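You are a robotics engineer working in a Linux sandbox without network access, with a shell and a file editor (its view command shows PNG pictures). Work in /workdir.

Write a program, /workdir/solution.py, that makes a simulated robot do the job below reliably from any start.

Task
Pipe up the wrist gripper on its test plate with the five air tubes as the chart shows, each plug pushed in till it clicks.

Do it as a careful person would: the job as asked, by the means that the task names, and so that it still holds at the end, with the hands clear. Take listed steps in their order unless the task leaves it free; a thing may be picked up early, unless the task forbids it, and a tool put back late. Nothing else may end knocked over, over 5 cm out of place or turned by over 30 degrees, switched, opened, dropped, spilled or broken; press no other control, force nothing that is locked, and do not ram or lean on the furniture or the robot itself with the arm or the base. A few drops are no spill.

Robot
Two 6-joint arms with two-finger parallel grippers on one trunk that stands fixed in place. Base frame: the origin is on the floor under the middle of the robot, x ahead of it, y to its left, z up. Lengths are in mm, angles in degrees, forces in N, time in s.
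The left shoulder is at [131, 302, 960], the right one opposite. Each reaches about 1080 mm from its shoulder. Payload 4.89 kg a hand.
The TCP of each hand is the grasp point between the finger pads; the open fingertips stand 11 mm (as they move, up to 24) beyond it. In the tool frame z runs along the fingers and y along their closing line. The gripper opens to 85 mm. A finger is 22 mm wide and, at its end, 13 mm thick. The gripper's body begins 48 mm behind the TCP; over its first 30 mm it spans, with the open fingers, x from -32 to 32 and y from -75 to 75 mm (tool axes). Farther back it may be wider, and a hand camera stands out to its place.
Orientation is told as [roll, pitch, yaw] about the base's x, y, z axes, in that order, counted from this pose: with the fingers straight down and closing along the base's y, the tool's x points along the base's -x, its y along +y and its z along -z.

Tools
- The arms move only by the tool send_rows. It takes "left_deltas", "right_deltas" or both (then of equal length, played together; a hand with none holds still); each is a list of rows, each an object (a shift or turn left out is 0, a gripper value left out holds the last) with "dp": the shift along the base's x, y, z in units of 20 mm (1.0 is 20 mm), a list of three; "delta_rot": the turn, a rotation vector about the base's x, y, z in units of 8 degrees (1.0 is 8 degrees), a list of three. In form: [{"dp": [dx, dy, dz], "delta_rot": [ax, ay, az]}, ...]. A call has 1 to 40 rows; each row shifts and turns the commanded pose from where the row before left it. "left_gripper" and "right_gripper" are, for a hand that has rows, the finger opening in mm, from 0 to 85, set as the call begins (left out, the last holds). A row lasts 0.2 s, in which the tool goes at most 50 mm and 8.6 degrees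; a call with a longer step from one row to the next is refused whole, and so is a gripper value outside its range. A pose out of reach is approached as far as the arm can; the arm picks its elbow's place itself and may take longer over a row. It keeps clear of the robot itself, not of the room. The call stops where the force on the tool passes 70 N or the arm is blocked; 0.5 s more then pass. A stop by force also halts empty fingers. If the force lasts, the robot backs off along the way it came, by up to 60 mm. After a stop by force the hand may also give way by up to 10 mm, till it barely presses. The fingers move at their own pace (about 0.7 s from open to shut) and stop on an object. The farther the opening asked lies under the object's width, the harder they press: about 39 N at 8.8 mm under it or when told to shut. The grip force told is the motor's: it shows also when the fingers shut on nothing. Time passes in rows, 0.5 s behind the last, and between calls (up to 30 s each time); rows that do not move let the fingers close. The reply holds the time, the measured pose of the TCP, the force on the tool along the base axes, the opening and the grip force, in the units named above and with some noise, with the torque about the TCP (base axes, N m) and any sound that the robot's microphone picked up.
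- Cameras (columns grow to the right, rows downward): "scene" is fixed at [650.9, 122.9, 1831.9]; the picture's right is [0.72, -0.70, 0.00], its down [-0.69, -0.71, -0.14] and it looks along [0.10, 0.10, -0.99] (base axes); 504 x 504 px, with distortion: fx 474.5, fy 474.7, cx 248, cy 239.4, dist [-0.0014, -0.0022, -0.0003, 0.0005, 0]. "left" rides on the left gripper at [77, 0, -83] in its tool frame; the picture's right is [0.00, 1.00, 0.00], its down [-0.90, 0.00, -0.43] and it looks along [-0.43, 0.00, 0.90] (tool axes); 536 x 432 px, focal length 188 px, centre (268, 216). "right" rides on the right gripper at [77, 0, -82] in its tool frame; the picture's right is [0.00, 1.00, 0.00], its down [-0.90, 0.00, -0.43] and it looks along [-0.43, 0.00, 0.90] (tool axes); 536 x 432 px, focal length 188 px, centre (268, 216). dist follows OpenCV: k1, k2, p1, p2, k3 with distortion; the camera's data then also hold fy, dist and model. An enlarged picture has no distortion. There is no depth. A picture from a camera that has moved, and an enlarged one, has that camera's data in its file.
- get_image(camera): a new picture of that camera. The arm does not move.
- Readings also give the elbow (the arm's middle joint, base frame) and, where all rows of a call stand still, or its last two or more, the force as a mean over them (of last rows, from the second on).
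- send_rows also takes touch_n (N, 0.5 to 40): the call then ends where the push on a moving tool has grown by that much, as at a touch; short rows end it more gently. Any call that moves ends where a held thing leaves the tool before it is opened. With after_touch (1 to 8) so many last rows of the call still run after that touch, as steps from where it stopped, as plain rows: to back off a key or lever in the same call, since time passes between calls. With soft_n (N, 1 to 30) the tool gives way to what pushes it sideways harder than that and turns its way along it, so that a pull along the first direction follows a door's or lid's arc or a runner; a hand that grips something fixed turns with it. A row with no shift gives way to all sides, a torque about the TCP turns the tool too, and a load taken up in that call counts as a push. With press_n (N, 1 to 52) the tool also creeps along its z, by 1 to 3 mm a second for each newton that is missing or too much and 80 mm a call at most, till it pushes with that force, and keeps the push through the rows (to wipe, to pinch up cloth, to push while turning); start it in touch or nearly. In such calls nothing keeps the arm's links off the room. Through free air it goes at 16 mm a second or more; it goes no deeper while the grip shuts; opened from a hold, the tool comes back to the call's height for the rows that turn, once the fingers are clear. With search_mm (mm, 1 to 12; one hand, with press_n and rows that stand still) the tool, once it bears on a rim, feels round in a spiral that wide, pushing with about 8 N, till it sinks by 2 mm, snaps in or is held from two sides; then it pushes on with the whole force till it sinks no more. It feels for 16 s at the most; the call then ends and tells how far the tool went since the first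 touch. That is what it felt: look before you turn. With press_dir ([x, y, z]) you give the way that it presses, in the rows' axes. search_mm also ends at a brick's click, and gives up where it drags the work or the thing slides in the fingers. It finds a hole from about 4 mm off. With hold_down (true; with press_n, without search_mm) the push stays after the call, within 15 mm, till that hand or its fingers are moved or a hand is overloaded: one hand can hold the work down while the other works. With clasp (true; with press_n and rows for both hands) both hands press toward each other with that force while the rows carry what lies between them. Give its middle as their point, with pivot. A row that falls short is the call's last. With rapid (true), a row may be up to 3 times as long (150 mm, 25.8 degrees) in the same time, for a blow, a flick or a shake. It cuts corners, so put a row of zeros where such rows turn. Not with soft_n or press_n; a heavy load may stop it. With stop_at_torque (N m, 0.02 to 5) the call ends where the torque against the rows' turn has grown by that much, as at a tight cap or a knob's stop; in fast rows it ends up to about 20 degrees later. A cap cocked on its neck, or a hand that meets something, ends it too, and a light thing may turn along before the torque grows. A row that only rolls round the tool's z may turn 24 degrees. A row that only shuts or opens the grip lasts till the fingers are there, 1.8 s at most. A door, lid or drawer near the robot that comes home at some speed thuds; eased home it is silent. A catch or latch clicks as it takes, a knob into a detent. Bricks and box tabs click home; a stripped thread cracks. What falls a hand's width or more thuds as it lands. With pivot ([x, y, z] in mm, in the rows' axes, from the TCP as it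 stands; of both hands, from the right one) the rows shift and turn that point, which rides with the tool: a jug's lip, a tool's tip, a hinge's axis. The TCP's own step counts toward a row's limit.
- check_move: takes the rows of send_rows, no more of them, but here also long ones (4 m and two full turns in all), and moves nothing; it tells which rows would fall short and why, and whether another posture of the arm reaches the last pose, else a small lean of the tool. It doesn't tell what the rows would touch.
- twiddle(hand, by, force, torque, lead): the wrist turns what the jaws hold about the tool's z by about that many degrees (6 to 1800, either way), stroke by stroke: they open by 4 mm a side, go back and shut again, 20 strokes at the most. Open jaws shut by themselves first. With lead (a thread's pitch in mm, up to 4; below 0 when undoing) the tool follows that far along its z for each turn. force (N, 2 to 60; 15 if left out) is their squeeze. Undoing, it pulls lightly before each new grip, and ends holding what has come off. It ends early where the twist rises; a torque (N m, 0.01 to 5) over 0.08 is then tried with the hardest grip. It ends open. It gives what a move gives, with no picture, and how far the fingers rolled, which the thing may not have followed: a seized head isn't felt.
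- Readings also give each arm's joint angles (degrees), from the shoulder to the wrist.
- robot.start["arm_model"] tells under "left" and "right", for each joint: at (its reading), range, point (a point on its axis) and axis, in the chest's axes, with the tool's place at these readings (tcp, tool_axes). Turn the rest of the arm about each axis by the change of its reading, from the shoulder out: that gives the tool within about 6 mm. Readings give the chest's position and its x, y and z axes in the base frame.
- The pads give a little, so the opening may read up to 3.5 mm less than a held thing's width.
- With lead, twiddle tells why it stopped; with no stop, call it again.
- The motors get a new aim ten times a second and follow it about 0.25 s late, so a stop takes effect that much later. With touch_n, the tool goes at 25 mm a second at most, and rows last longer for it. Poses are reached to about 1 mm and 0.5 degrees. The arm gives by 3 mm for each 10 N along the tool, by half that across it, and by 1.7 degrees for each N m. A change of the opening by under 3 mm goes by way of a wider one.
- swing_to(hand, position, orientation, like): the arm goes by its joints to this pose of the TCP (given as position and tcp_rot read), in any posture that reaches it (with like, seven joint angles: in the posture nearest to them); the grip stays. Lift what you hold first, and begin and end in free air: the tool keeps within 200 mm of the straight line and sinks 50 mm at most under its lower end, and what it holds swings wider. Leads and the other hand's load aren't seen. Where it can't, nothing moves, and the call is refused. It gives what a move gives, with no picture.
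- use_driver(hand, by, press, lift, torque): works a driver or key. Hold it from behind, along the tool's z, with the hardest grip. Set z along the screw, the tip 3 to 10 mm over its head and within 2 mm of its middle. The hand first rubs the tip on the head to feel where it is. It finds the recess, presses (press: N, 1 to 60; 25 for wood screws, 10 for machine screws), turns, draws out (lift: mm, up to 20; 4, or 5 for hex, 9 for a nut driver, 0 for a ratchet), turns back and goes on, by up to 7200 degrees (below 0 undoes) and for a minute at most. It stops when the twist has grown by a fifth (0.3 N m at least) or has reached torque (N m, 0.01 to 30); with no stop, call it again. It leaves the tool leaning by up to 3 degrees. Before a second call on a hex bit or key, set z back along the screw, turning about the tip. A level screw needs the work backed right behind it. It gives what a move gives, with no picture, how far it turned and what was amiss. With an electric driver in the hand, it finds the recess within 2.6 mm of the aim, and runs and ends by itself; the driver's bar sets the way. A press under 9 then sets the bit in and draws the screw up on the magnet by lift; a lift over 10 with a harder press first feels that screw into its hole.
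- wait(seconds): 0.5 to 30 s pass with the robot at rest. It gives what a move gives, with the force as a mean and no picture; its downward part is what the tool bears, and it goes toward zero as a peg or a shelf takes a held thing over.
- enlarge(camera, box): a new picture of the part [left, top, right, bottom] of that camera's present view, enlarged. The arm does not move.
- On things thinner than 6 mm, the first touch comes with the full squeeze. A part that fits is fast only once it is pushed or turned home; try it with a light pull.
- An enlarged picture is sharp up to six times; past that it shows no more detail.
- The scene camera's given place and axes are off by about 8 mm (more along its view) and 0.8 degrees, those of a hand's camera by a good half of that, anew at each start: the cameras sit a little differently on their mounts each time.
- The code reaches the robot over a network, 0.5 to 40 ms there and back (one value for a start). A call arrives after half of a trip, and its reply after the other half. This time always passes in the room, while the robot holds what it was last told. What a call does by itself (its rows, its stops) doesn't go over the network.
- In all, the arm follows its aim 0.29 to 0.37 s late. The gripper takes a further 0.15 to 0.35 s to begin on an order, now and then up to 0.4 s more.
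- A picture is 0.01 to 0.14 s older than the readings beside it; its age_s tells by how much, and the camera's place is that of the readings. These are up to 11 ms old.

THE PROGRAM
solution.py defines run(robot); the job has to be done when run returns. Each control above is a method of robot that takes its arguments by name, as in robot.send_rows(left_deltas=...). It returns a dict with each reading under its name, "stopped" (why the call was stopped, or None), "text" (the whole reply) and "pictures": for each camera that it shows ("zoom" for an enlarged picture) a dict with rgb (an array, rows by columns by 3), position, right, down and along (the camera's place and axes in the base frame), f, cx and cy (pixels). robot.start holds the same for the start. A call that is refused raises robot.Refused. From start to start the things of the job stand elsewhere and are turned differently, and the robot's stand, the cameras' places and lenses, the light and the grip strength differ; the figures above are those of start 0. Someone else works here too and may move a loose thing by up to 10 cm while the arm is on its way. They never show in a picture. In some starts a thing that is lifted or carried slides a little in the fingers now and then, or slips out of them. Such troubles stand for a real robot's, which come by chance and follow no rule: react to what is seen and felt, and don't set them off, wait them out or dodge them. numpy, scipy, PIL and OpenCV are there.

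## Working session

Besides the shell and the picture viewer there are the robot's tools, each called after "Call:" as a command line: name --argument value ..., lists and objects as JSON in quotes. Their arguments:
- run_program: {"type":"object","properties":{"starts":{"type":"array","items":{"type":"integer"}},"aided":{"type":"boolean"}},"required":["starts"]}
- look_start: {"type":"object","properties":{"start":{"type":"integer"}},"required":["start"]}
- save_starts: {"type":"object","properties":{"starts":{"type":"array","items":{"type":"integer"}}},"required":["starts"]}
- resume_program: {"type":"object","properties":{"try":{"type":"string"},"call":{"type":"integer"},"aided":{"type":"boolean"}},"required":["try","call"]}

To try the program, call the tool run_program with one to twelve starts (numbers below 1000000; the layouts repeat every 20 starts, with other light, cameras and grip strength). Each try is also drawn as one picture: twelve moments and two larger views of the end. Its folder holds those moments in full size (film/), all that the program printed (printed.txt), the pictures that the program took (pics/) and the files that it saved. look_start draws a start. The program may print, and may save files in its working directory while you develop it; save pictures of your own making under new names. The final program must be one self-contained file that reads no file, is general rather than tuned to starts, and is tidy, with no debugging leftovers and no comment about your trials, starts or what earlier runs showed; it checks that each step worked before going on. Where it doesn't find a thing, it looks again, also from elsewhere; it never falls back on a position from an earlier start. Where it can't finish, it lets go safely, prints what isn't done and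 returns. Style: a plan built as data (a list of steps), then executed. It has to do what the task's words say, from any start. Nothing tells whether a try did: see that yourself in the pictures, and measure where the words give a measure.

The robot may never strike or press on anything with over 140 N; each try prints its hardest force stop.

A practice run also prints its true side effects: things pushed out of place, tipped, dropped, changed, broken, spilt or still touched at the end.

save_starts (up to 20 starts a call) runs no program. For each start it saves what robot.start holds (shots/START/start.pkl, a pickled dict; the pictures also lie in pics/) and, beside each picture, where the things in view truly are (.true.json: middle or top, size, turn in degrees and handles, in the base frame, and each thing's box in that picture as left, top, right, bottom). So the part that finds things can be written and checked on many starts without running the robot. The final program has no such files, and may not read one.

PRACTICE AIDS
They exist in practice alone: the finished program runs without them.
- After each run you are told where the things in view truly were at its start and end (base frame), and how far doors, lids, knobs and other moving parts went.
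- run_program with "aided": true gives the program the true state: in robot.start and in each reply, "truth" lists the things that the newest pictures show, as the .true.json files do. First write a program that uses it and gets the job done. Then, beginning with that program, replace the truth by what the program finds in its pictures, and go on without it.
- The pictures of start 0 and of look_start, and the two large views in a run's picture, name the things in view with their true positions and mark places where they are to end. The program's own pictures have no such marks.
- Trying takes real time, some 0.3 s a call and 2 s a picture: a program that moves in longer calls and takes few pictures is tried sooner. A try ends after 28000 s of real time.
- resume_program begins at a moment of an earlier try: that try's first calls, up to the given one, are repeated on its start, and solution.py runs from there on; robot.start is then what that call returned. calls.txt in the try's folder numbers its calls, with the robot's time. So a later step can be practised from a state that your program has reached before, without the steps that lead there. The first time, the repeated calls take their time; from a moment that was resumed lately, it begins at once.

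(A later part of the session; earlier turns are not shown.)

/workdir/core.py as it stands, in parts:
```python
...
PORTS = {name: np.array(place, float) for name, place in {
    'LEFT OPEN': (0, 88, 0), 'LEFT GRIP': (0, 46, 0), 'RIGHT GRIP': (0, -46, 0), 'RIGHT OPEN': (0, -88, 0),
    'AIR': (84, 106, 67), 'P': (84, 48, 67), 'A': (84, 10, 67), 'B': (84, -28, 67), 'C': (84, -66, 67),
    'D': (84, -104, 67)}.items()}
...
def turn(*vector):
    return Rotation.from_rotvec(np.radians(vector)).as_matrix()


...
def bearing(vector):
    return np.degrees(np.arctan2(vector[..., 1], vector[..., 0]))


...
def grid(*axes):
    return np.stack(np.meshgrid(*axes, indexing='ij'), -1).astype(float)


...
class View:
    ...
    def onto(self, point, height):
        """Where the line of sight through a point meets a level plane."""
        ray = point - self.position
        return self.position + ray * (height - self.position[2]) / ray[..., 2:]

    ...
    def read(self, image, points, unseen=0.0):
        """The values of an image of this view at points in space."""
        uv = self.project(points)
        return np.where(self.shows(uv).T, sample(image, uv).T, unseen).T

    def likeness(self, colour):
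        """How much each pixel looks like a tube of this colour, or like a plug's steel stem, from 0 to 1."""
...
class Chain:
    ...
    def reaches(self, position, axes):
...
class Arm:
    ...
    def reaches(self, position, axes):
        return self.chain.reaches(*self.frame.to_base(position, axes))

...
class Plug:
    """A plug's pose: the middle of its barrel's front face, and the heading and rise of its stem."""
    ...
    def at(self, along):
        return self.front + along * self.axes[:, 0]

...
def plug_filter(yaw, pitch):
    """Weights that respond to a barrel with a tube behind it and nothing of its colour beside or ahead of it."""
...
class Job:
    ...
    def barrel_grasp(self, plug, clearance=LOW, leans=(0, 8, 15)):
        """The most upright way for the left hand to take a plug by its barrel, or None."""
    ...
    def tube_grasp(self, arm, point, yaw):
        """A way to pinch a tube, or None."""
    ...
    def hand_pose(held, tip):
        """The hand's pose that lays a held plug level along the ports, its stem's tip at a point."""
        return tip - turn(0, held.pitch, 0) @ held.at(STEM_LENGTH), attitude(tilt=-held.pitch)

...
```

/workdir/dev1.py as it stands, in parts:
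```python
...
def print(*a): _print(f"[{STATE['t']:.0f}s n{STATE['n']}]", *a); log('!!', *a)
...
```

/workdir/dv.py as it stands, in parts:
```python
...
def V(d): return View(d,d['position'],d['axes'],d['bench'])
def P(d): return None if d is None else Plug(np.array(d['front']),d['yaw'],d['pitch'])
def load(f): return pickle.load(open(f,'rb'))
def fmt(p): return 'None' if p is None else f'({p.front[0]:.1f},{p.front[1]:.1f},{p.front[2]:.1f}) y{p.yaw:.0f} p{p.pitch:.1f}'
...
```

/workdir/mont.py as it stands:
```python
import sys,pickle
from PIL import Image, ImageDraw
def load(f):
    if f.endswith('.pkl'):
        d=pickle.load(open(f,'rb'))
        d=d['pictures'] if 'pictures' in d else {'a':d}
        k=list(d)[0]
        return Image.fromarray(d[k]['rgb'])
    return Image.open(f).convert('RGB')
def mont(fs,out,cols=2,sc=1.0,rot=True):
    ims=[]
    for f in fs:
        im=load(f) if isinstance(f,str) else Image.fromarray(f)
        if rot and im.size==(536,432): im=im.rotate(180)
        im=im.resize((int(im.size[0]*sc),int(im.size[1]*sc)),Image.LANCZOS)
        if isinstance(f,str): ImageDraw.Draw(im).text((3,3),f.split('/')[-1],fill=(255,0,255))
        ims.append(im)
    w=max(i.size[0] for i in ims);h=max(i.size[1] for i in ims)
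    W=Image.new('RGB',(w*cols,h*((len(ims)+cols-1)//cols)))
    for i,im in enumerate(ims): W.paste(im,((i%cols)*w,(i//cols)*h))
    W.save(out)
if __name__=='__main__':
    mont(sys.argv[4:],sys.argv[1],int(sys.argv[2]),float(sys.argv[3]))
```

View /workdir/v/a.png

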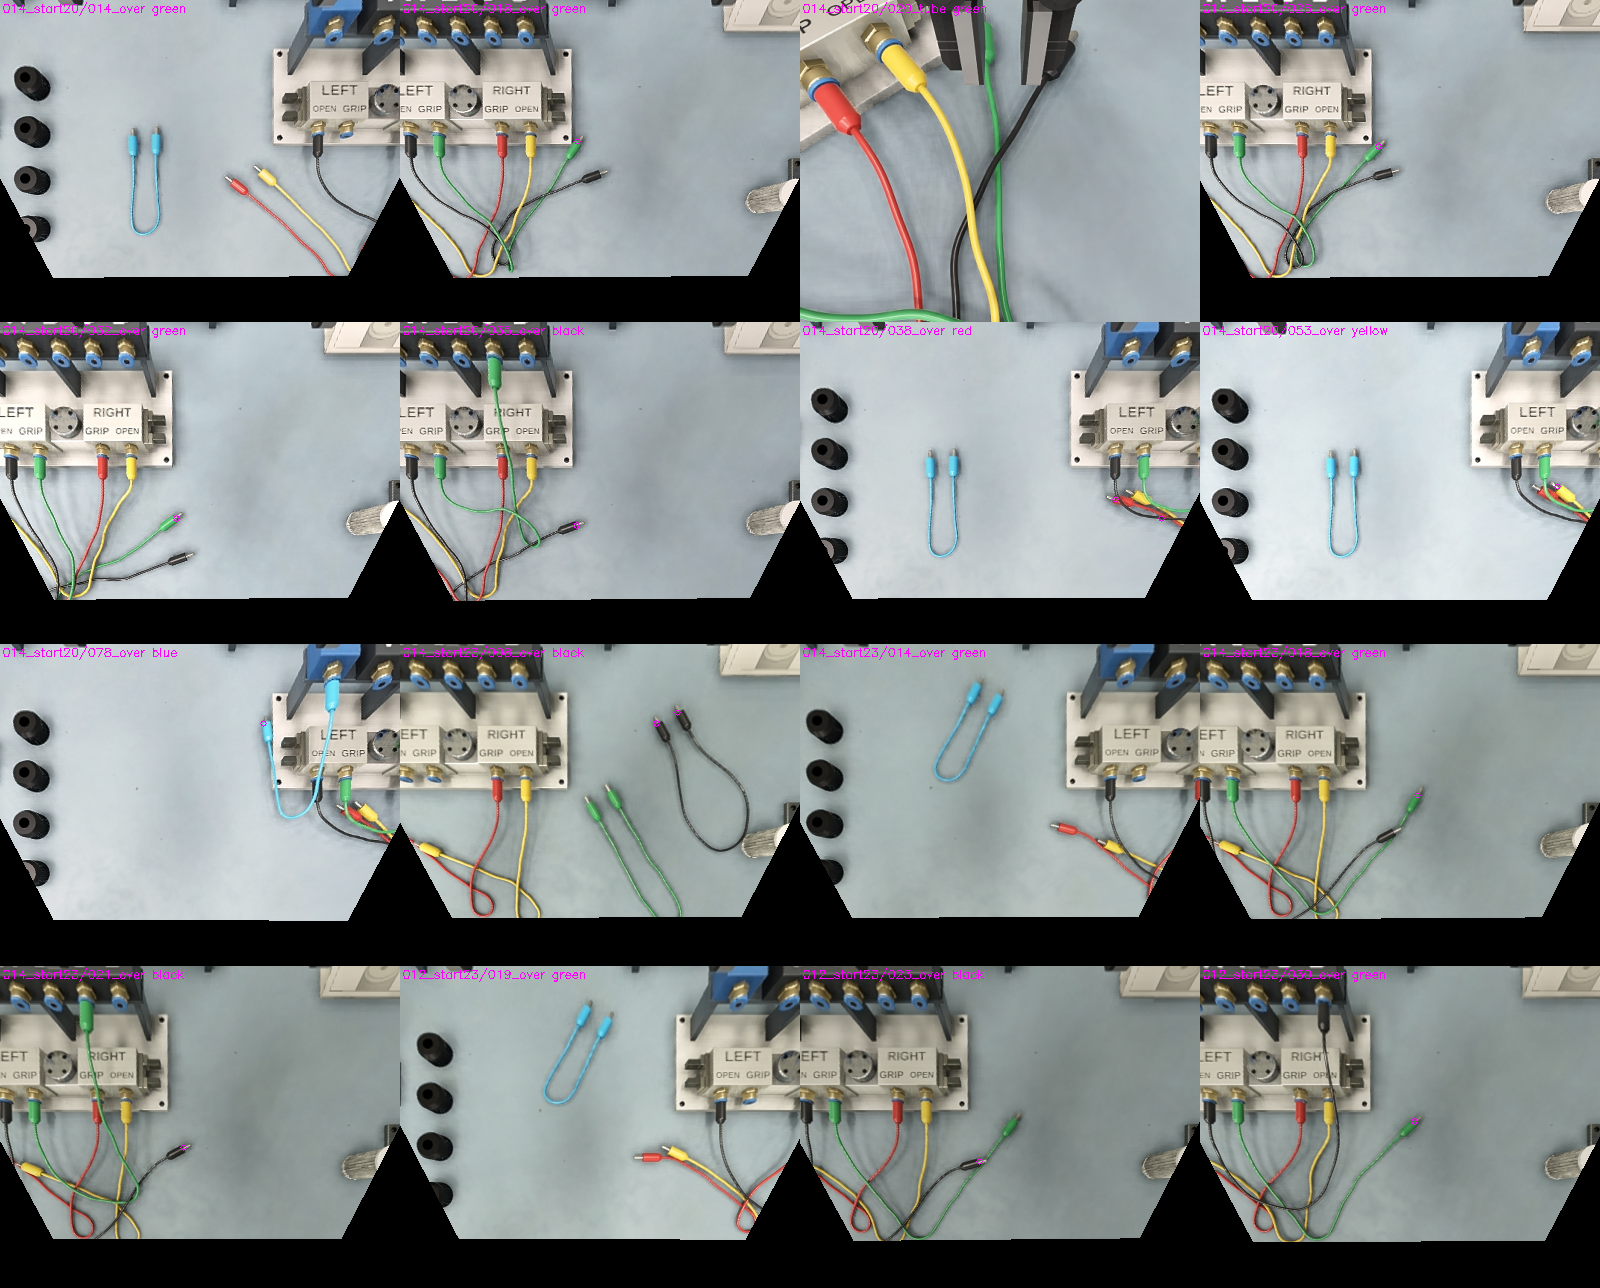

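```bash
cd /workdir && cat > w5.py <<'E'
from dv import *
class Fake: pass
r=Fake();r.start=load('shots/0/start.pkl');job=Job(r);job.frame.origin=np.array([816,180,773.]);job.arms.append(job.right)
if __name__=='__main__':
  for port in PORTS:
    out=[]
    for tilt in (-8,-4,-2,0,2,4,8):
        held=Plug(turn(0,tilt,0)@np.array([15.5,0,0])+[0,0,-17.5],0,-tilt);p,a=job.hand_pose(held,PORTS[port])
        m=max([-99]+[x for x in range(-20,80,5) if job.left.reaches(p+x*X,a)]);out.append(m)
    print(port,out)
  d=load('runs/014_start20/079_course.pkl');job.entered=d['entered'];c=d['courses'][0];print(c[:24].round(0).tolist())
  yaws=bearing(np.gradient(c,axis=0))
  for i in range(1,22): print(i,round(yaws[i]),bool(job.tube_grasp(job.left,c[i],yaws[i])),end=' | ')
  pulls=sorted(job.pulls('blue',c,[V(v) for v in d['views']]),key=lambda p:p.cost)
  for p in pulls[:8]: print(round(p.cost),p.point,p.goal,round(p.twist),fmt(p.plug),bool(job.tube_grasp(job.left,p.point,p.yaw)),bool(job.barrel_grasp(p.plug,leans=(0,8))))
E
python3 w5.py; python3 - <<'E'
from dv import *
# spot scores of real plugs and phantoms in overlooks
import core
real=[];fake=[]
for f in sorted(glob.glob('runs/014*/*_over.pkl')):
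    d=load(f);v=V(d['view']);tr=[P(p) for p in d['truth'][d['colour']]]
    for e in d['ests']:
        e=P(e);pl=grid(np.arange(-42,42.1,1.5),np.arange(-42,42.1,1.5),[0])[:,:,0]+e.at(-13.5)
        sc=(v.read(v.likeness(d['colour']),pl)*plug_filter(e.yaw,1.5)).sum()
        ctr=v.read(v.likeness(d['colour']),np.array([e.at(a) for a in np.arange(-24,-3,1.5)])).mean()
        (real if any(np.linalg.norm(v.onto(t.at(-13),-26)-e.at(-13))<10 for t in tr) else fake).append((sc,ctr))
real=np.array(real);fake=np.array(fake);np.set_printoptions(precision=2)
print(len(real),np.percentile(real,[0,5,25,50,100],axis=0).T);print(len(fake),np.percentile(fake,[0,50,75,95,100],axis=0).T)
E
```

```text
LEFT OPEN [75, 75, 75, 75, 75, 75, 75]
LEFT GRIP [75, 75, 75, 75, 75, 75, 75]
RIGHT GRIP [75, 75, 75, 75, 75, 75, 75]
RIGHT OPEN [75, 75, 75, 75, 75, 75, 75]
AIR [45, 65, 75, 75, 75, 75, 75]
P [35, 55, 65, 75, 75, 75, 75]
A [25, 45, 55, 65, 75, 75, 75]
B [15, 35, 45, 55, 65, 75, 75]
C [5, 20, 30, 40, 50, 60, 75]
D [-10, 10, 20, 25, 35, 45, 65]
[[72.0, 151.0, -25.0], [65.0, 150.0, -25.0], [57.0, 149.0, -25.0], [49.0, 148.0, -25.0], [40.0, 147.0, -23.0], [33.0, 146.0, -23.0], [25.0, 144.0, -23.0], [16.0, 144.0, -21.0], [8.0, 143.0, -19.0], [0.0, 142.0, -19.0], [-8.0, 142.0, -19.0], [-15.0, 140.0, -19.0], [-23.0, 139.0, -19.0], [-31.0, 138.0, -17.0], [-39.0, 137.0, -15.0], [-46.0, 133.0, -13.0], [-50.0, 127.0, -11.0], [-51.0, 121.0, -9.0], [-50.0, 115.0, -5.0], [-48.0, 111.0, -1.0], [-45.0, 106.0, 3.0], [-40.0, 104.0, 7.0], [-36.0, 102.0, 11.0], [-31.0, 101.0, 15.0]]
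1 -175 False | 2 -172 False | 3 -173 False | 4 -173 False | 5 -170 False | 6 -173 False | 7 -176 False | 8 -175 False | 9 -175 False | 10 -172 False | 11 -170 False | 12 -173 False | 13 -171 False | 14 -159 False | 15 -140 True | 16 -114 True | 17 -92 True | 18 -71 True | 19 -57 True | 20 -43 True | 21 -25 False | 127 [ 56.8 149.3 -25. ] [-53.4 195.  -31. ] 5 (-7.4,203.1,-26.0) y10 p0.0 False True
131 [ 64.7 149.9 -25. ] [-55.7 241.7 -31. ] 6 (-17.6,249.5,-26.0) y11 p0.0 False True
137 [ 56.8 149.3 -25. ] [ 21.5 261.1 -31. ] -60 (48.3,222.9,-26.0) y-55 p0.0 False True
151 [ 56.8 149.3 -25. ] [ -0.8 247.3 -31. ] -52 (30.8,212.9,-26.0) y-47 p0.0 False True
161 [ 56.8 149.3 -25. ] [ 19.1 241.2 -31. ] 26 (59.2,265.2,-26.0) y31 p0.0 False True
163 [ 64.7 149.9 -25. ] [-44.7 203.6 -31. ] 56 (-25.8,237.5,-26.0) y61 p0.0 False True
164 [ 64.7 149.9 -25. ] [-11.7 200.  -31. ] 44 (14.0,229.1,-26.0) y49 p0.0 False True
170 [ 64.7 149.9 -25. ] [-71.7 209.1 -31. ] -21 (-34.4,198.1,-26.0) y-16 p0.0 False True
188 [[0.6  0.77 1.01 1.07 1.23]
 [0.   0.46 0.97 1.   1.  ]]
144 [[0.29 0.71 0.82 0.99 1.04]
 [0.   0.48 1.   1.   1.  ]]
```

```bash
cd /workdir && cat mk.sh && wc -l src/*.py && cat src/a_head.py src/b_arm.py
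```

```text
cd /workdir; cat src/[a-e]_*.py > core.py; cat core.py $1 > solution.py; python3 -c "import solution"
  186 src/a_head.py
  138 src/b_arm.py
  119 src/c_rig.py
  180 src/d_plug.py
  497 src/e_job.py
 1120 total
"""Pipes up the wrist gripper on its test plate with five air tubes.

Lengths are in mm, angles in degrees, forces in N. All planning is done in the rig's frame, which is
measured at the outset: its origin lies between the mouths of the gripper's ports, x points into the
ports, y to the left and z up.
"""
from dataclasses import dataclass

import cv2
import numpy as np
from scipy.optimize import least_squares
from scipy.spatial.transform import Rotation

# The piping chart as a list of steps, in two stages. The gripper's low ports come first, because the
# tubes from the manifold arch over them; then the other ends follow, the uppermost tubes first.
PLAN = [
    [('yellow', 'RIGHT OPEN'), ('red', 'RIGHT GRIP'), ('black', 'LEFT OPEN'), ('green', 'LEFT GRIP')],
    [('green', 'C'), ('black', 'D'), ('red', 'A'), ('yellow', 'B'), ('blue', 'AIR'), ('blue', 'P')],
]
TUBE_LENGTHS = {'blue': 280, 'red': 450, 'yellow': 450, 'green': 450, 'black': 450}
COLOURS = list(TUBE_LENGTHS)

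# The rig's build: the mouths of its ports, and its solid parts as boxes (lowest and highest corner).
PORTS = {name: np.array(place, float) for name, place in {
    'LEFT OPEN': (0, 88, 0), 'LEFT GRIP': (0, 46, 0), 'RIGHT GRIP': (0, -46, 0), 'RIGHT OPEN': (0, -88, 0),
    'AIR': (84, 106, 67), 'P': (84, 48, 67), 'A': (84, 10, 67), 'B': (84, -28, 67), 'C': (84, -66, 67),
    'D': (84, -104, 67)}.items()}
BENCH = -33.0
BENCH_HEIGHT = 750.0  # a usual bench's, only to aim the first look
RIG = {
    'plate': ((-2, -145, BENCH), (148, 145, -25)),
    'left ports': ((0, 34, -25), (18, 100, 12)),
    'right ports': ((0, -100, -25), (18, -34, 12)),
    'gripper': ((18, -113, -25), (69, 113, 17)),
    'jaws': ((22, -135, -25), (65, 135, 12)),
    'flange': ((23, -20, -25), (64, 20, 25)),
    'manifold ports': ((84, -116, -25), (102, 118, 79)),
    'manifold': ((102, -123, -25), (143, 127, 83)),
    'valves': ((143, -100, -25), (170, 10, 83)),
}
# The hands keep to the clear part of the bench around the rig; the charts and other fixtures stand beyond it.
BEYOND = [((229, -700, BENCH), (400, 260, 330)), ((170, -700, BENCH), (400, -375, 330)),
          ((-220, -700, BENCH), (400, -415, 130)), ((-220, 490, BENCH), (400, 700, 130))]
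WORK_AREA = ((-185, -330, BENCH - 5), (150, 440, 0))
HANDY_AREA = ((-130, -300, BENCH - 5), (120, 420, 0))
CLEAR_HEIGHT = 135.0

# A plug as circles (place along its axis from the barrel's front, radius).
BARREL = ((0, 6.5), (-0.5, 7), (-25, 7), (-29.7, 4))
STEM = ((0, 3), (13.5, 3), (14, 2.5))
RADIUS, STEM_LENGTH, TUBE_RADIUS = 7.0, 14.0, 2.0
HOLD = -15.5  # where the pads' middle takes the barrel
PACE = 8.0  # between the points of a tube's course
# Hues against the bench's own colour, as log(red / green) + j log(blue / green).
HUES = {'blue': -0.63 + 0.13j, 'red': 0.98 - 0.1j, 'yellow': 0.15 - 0.8j, 'green': -0.63 - 0.49j, 'steel': 0.1 - 0.1j}

DOWN = np.diag([-1.0, 1.0, -1.0])
X, Y, Z = np.eye(3)


class Trouble(Exception):
    """A step did not work out."""


def turn(*vector):
    return Rotation.from_rotvec(np.radians(vector)).as_matrix()


def turn_vector(matrix):
    return np.degrees(Rotation.from_matrix(matrix).as_rotvec())


def attitude(yaw=0.0, tilt=0.0, roll=0.0):
    """Tool axes with the fingers pointing down, leaning forward by tilt and heading along yaw."""
    return turn(0, 0, yaw) @ turn(0, -tilt, 0) @ turn(roll, 0, 0) @ DOWN


def unit(vector):
    return vector / np.linalg.norm(vector, axis=-1, keepdims=True)


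def heading(yaw):
    return np.stack([np.cos(np.radians(yaw)), np.sin(np.radians(yaw)), np.zeros_like(yaw)], -1)


def bearing(vector):
    return np.degrees(np.arctan2(vector[..., 1], vector[..., 0]))


def wrap(angle, period=360):
    return (angle + period / 2) % period - period / 2


def grid(*axes):
    return np.stack(np.meshgrid(*axes, indexing='ij'), -1).astype(float)


def sample(image, uv):
    """Interpolates an image at pixel positions; what lies outside of it reads as its border."""
    uv = np.asarray(uv, np.float32)
    count = uv.size // 2
    rows = np.resize(uv, (count // 1024 + 1, 1024, 2))
    values = cv2.remap(image, rows, None, cv2.INTER_LINEAR, borderMode=cv2.BORDER_REPLICATE)
    return values.reshape((-1,) + image.shape[2:])[:count].reshape(uv.shape[:-1] + image.shape[2:])


def ramp(value, low, high):
    return np.clip((value - low) / (high - low), 0, 1)


def within(points, boxes, margin=0.0):
    """Which points lie in any of the boxes."""
    inside = np.zeros(points.shape[:-1], bool)
    for low, high in boxes:
        inside |= ((points > np.subtract(low, margin)) & (points < np.add(high, margin))).all(-1)
    return inside


class Frame:
    """The rig's frame within the robot's base frame."""

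    def __init__(self):
        self.origin, self.axes = np.zeros(3), np.eye(3)

    def shift(self, offset, yaw):
        self.origin, self.axes = self.origin + self.axes @ offset, self.axes @ turn(0, 0, yaw)

    def from_base(self, position, axes):
        return self.axes.T @ (position - self.origin), self.axes.T @ axes

    def to_base(self, position, axes):
        return self.origin + self.axes @ position, self.axes @ axes


class View:
    """A picture and the camera that took it (axes: right, down, along)."""

    def __init__(self, picture, position, axes, bench_colour=None):
        self.rgb, self.bench_colour = picture['rgb'].astype(np.float32), bench_colour
        self.f, self.centre = picture['f'], np.array([picture['cx'], picture['cy']])
        self.position, self.axes, self.maps = position, axes, {}

    def project(self, points):
        local = (np.asarray(points) - self.position) @ self.axes
        return self.centre + self.f * local[..., :2] / np.maximum(local[..., 2:], 1.0)

    def onto(self, point, height):
        """Where the line of sight through a point meets a level plane."""
        ray = point - self.position
        return self.position + ray * (height - self.position[2]) / ray[..., 2:]

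    def shows(self, uv):
        return ((uv >= 0) & (uv <= np.array(self.rgb.shape[1::-1]) - 1)).all(-1)

    def read(self, image, points, unseen=0.0):
        """The values of an image of this view at points in space."""
        uv = self.project(points)
        return np.where(self.shows(uv).T, sample(image, uv).T, unseen).T

    def likeness(self, colour):
        """How much each pixel looks like a tube of this colour, or like a plug's steel stem, from 0 to 1."""
        if colour not in self.maps:
            red, green, blue = np.log((cv2.GaussianBlur(self.rgb, (0, 0), 0.6) + 8) / (self.bench_colour + 8)).T
            hue, light = red - green + 1j * (blue - green), np.max([red, green, blue], 0)
            if colour == 'black':  # it is a little warmer than the shadows on the bench
                dark = light + 3 * (blue - red)
                thin = cv2.morphologyEx(dark, cv2.MORPH_BLACKHAT, np.ones((9, 9)))  # blur makes thin things paler
                like = ramp(light, -0.35, -0.65) * ramp(dark - 0.6 * thin, -0.8, -1.2) * ramp(np.abs(hue), 0.45, 0.3)
            elif colour == 'steel':
                like = ramp(light, -1.0, -0.6) * ramp(np.abs(hue - HUES[colour]), 0.3, 0.15)
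            else:
                hue = hue / HUES[colour]
                like = ramp(hue.real, 0.25, 0.65) * ramp(np.abs(np.angle(hue, deg=True)), 26, 16)
            self.maps[colour] = np.ascontiguousarray(like.T, np.float32)
        return self.maps[colour]

    def hidden(self, points, boxes, margin):
        """Which points lie in or behind any of the boxes."""
        rays = points - self.position + 1e-9
        behind = np.zeros(points.shape[:-1], bool)
        for low, high in boxes:
            near, far = ((np.add(side, pad) - self.position) / rays for side, pad in ((low, -margin), (high, margin)))
            behind |= np.minimum(near, far).max(-1) < np.minimum(np.maximum(near, far).min(-1), 1)
        return behind


class Chain:
    """An arm's kinematics, to tell which poses it reaches."""

    def __init__(self, model, chest):
        joints = [i for i, axis in enumerate(model['axis']) if any(axis)]
        self.rest, self.limits, self.axes, points = (
            np.array(model[key], float)[joints] for key in ('at', 'range', 'axis', 'point'))
        self.points, self.tcp, self.tool = points + chest, model['tcp'] + chest, np.array(model['tool_axes']).T
        self.limits[2, 0] = 15  # the elbow stays bent

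    def forward(self, angles):
        axes, shift, points, directions = np.eye(3), np.zeros(3), [], []
        turns = Rotation.from_rotvec(self.axes * np.radians(angles - self.rest)[:, None]).as_matrix()
        for joint, point, axis in zip(turns, self.points, self.axes):
            points.append(axes @ point + shift)
            directions.append(axes @ axis)
            shift, axes = shift + axes @ (point - joint @ point), axes @ joint
        return axes @ self.tcp + shift, axes @ self.tool, np.array(points), np.array(directions)

    def reaches(self, position, axes):
        angles = self.rest
        for _ in range(30):
            tcp, tool, points, directions = self.forward(angles)
            error = np.r_[position - tcp, 300 * np.radians(turn_vector(axes @ tool.T))]
            if np.linalg.norm(error) < 1:
                return True
            jacobian = np.r_[np.cross(directions, tcp - points).T, 300 * directions.T]
            step = np.degrees(jacobian.T @ np.linalg.solve(jacobian @ jacobian.T + 100 * np.eye(6), error))
            angles = np.clip(angles + step * min(1, 20 / np.abs(step).max()), *self.limits.T)
        return False


class Arm:
    """One arm with its gripper and camera, commanded in the rig's frame."""

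    CAMERA_PLACE = np.array([77.0, 0.0, -82.5])
    CAMERA_AXES = turn(0, -25.5, 0) @ turn(0, 0, 90)

    def __init__(self, robot, name, frame):
        self.robot, self.name, self.frame, self.reply = robot, name, frame, robot.start
        self.chest = np.array(robot.start['chest position'], float)
        self.chain = Chain(robot.start['arm_model'][name], self.chest)
        self.lens = robot.start['pictures'][name]
        self.mount = np.zeros(6)  # how the camera sits off its nominal place: a shift and a turn
        self.commanded = self.measured
        self.bench_colour = None
        self.clicks = 0

    @property
    def measured(self):
        angles = self.reply[self.name + '_tcp_rot']
        return (np.array(self.reply[self.name + '_position'], float),
                Rotation.from_euler('xyz', angles, degrees=True).as_matrix() @ DOWN)

    @property
    def pose(self):
        return self.frame.from_base(*self.measured)

    @property
    def aim(self):
        return self.frame.from_base(*self.commanded)

    @property
    def width(self):
        return self.reply[self.name + '_gripper_width']

    @property
    def force(self):
        return self.frame.axes.T @ self.reply[self.name + '_ft_force']

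    def reaches(self, position, axes):
        return self.chain.reaches(*self.frame.to_base(position, axes))

    def move(self, position, axes=None, step=45.0, rest=0, grip=None, **options):
        """Goes straight to a pose, by step mm a row, and tells whether the move ran to its end."""
        goal = self.frame.to_base(np.asarray(position, float), self.aim[1] if axes is None else axes)
        shift, twist = goal[0] - self.commanded[0], turn_vector(goal[1] @ self.commanded[1].T)
        count = int(max(np.linalg.norm(shift) / step, np.linalg.norm(twist) / 8)) + 1
        rows = [{'dp': list(shift / count / 20), 'delta_rot': list(twist / count / 8)}] * count + [{}] * rest
        if grip is not None:
            options[self.name + '_gripper'] = grip
        for first in range(0, len(rows), 40):
            self.reply = self.robot.send_rows(**{self.name + '_deltas': rows[first:first + 40]}, **options)
            text = self.reply['text']
            self.clicks += any('heard' in line and ('snap' in line or 'click' in line) for line in text.splitlines())
            if self.reply['stopped'] or 'out of reach' in text or 'search_mm' in options:
                self.commanded = self.measured
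                return False
        self.commanded = goal
        return True

    def nudge(self, offset, **options):
        return self.move(self.aim[0] + offset, **options)

    def settle_at(self, position, tolerance):
        """Corrects the small error that a move leaves."""
        for _ in range(4):
            error = position - self.pose[0]
            if (np.abs(error) < tolerance).all():
                return
            self.nudge(error, rest=1)
        if np.linalg.norm(position - self.pose[0]) > 2:
            raise Trouble(f'the {self.name} hand did not get to its place')

    def grip(self, opening):
        self.nudge(np.zeros(3), grip=opening, rest=4)
        return self.width

    def camera(self, position, axes, mount=None):
        mount = self.mount if mount is None else mount
        return position + axes @ (self.CAMERA_PLACE + mount[:3]), axes @ turn(*mount[3:]) @ self.CAMERA_AXES

    def look(self, target, zoom):
        """An enlarged picture around a point."""
        size = np.array(self.lens['rgb'].shape[1::-1])
        middle = View(self.lens, *self.camera(*self.pose)).project(target)
        corner = np.clip(middle - size / zoom / 2, 0, size - size / zoom)
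        box = [round(float(value)) for value in (*corner, *(corner + size / zoom))]
        picture = self.robot.enlarge(camera=self.name, box=box)['pictures']['zoom']
        view = View(picture, *self.camera(*self.pose), self.bench_colour)
        view.hand = self.measured
        return view

    def travel(self, position, axes, **options):
        """Goes to a pose by way of a height that is clear of the rig and its tubes."""
        here = self.aim[0]
        if np.linalg.norm((position - here)[:2]) > 1 and min(here[2], position[2]) < CLEAR_HEIGHT:
            if here[2] < CLEAR_HEIGHT:
                self.move([*here[:2], CLEAR_HEIGHT])
            if position[2] < CLEAR_HEIGHT:
                self.move([*position[:2], CLEAR_HEIGHT], axes)
        return self.move(position, axes, **options)

    def park(self):
        side = 1 if self.name == 'left' else -1
        self.travel(*self.frame.from_base(self.chest + (480, 440 * side, 100), DOWN))
```

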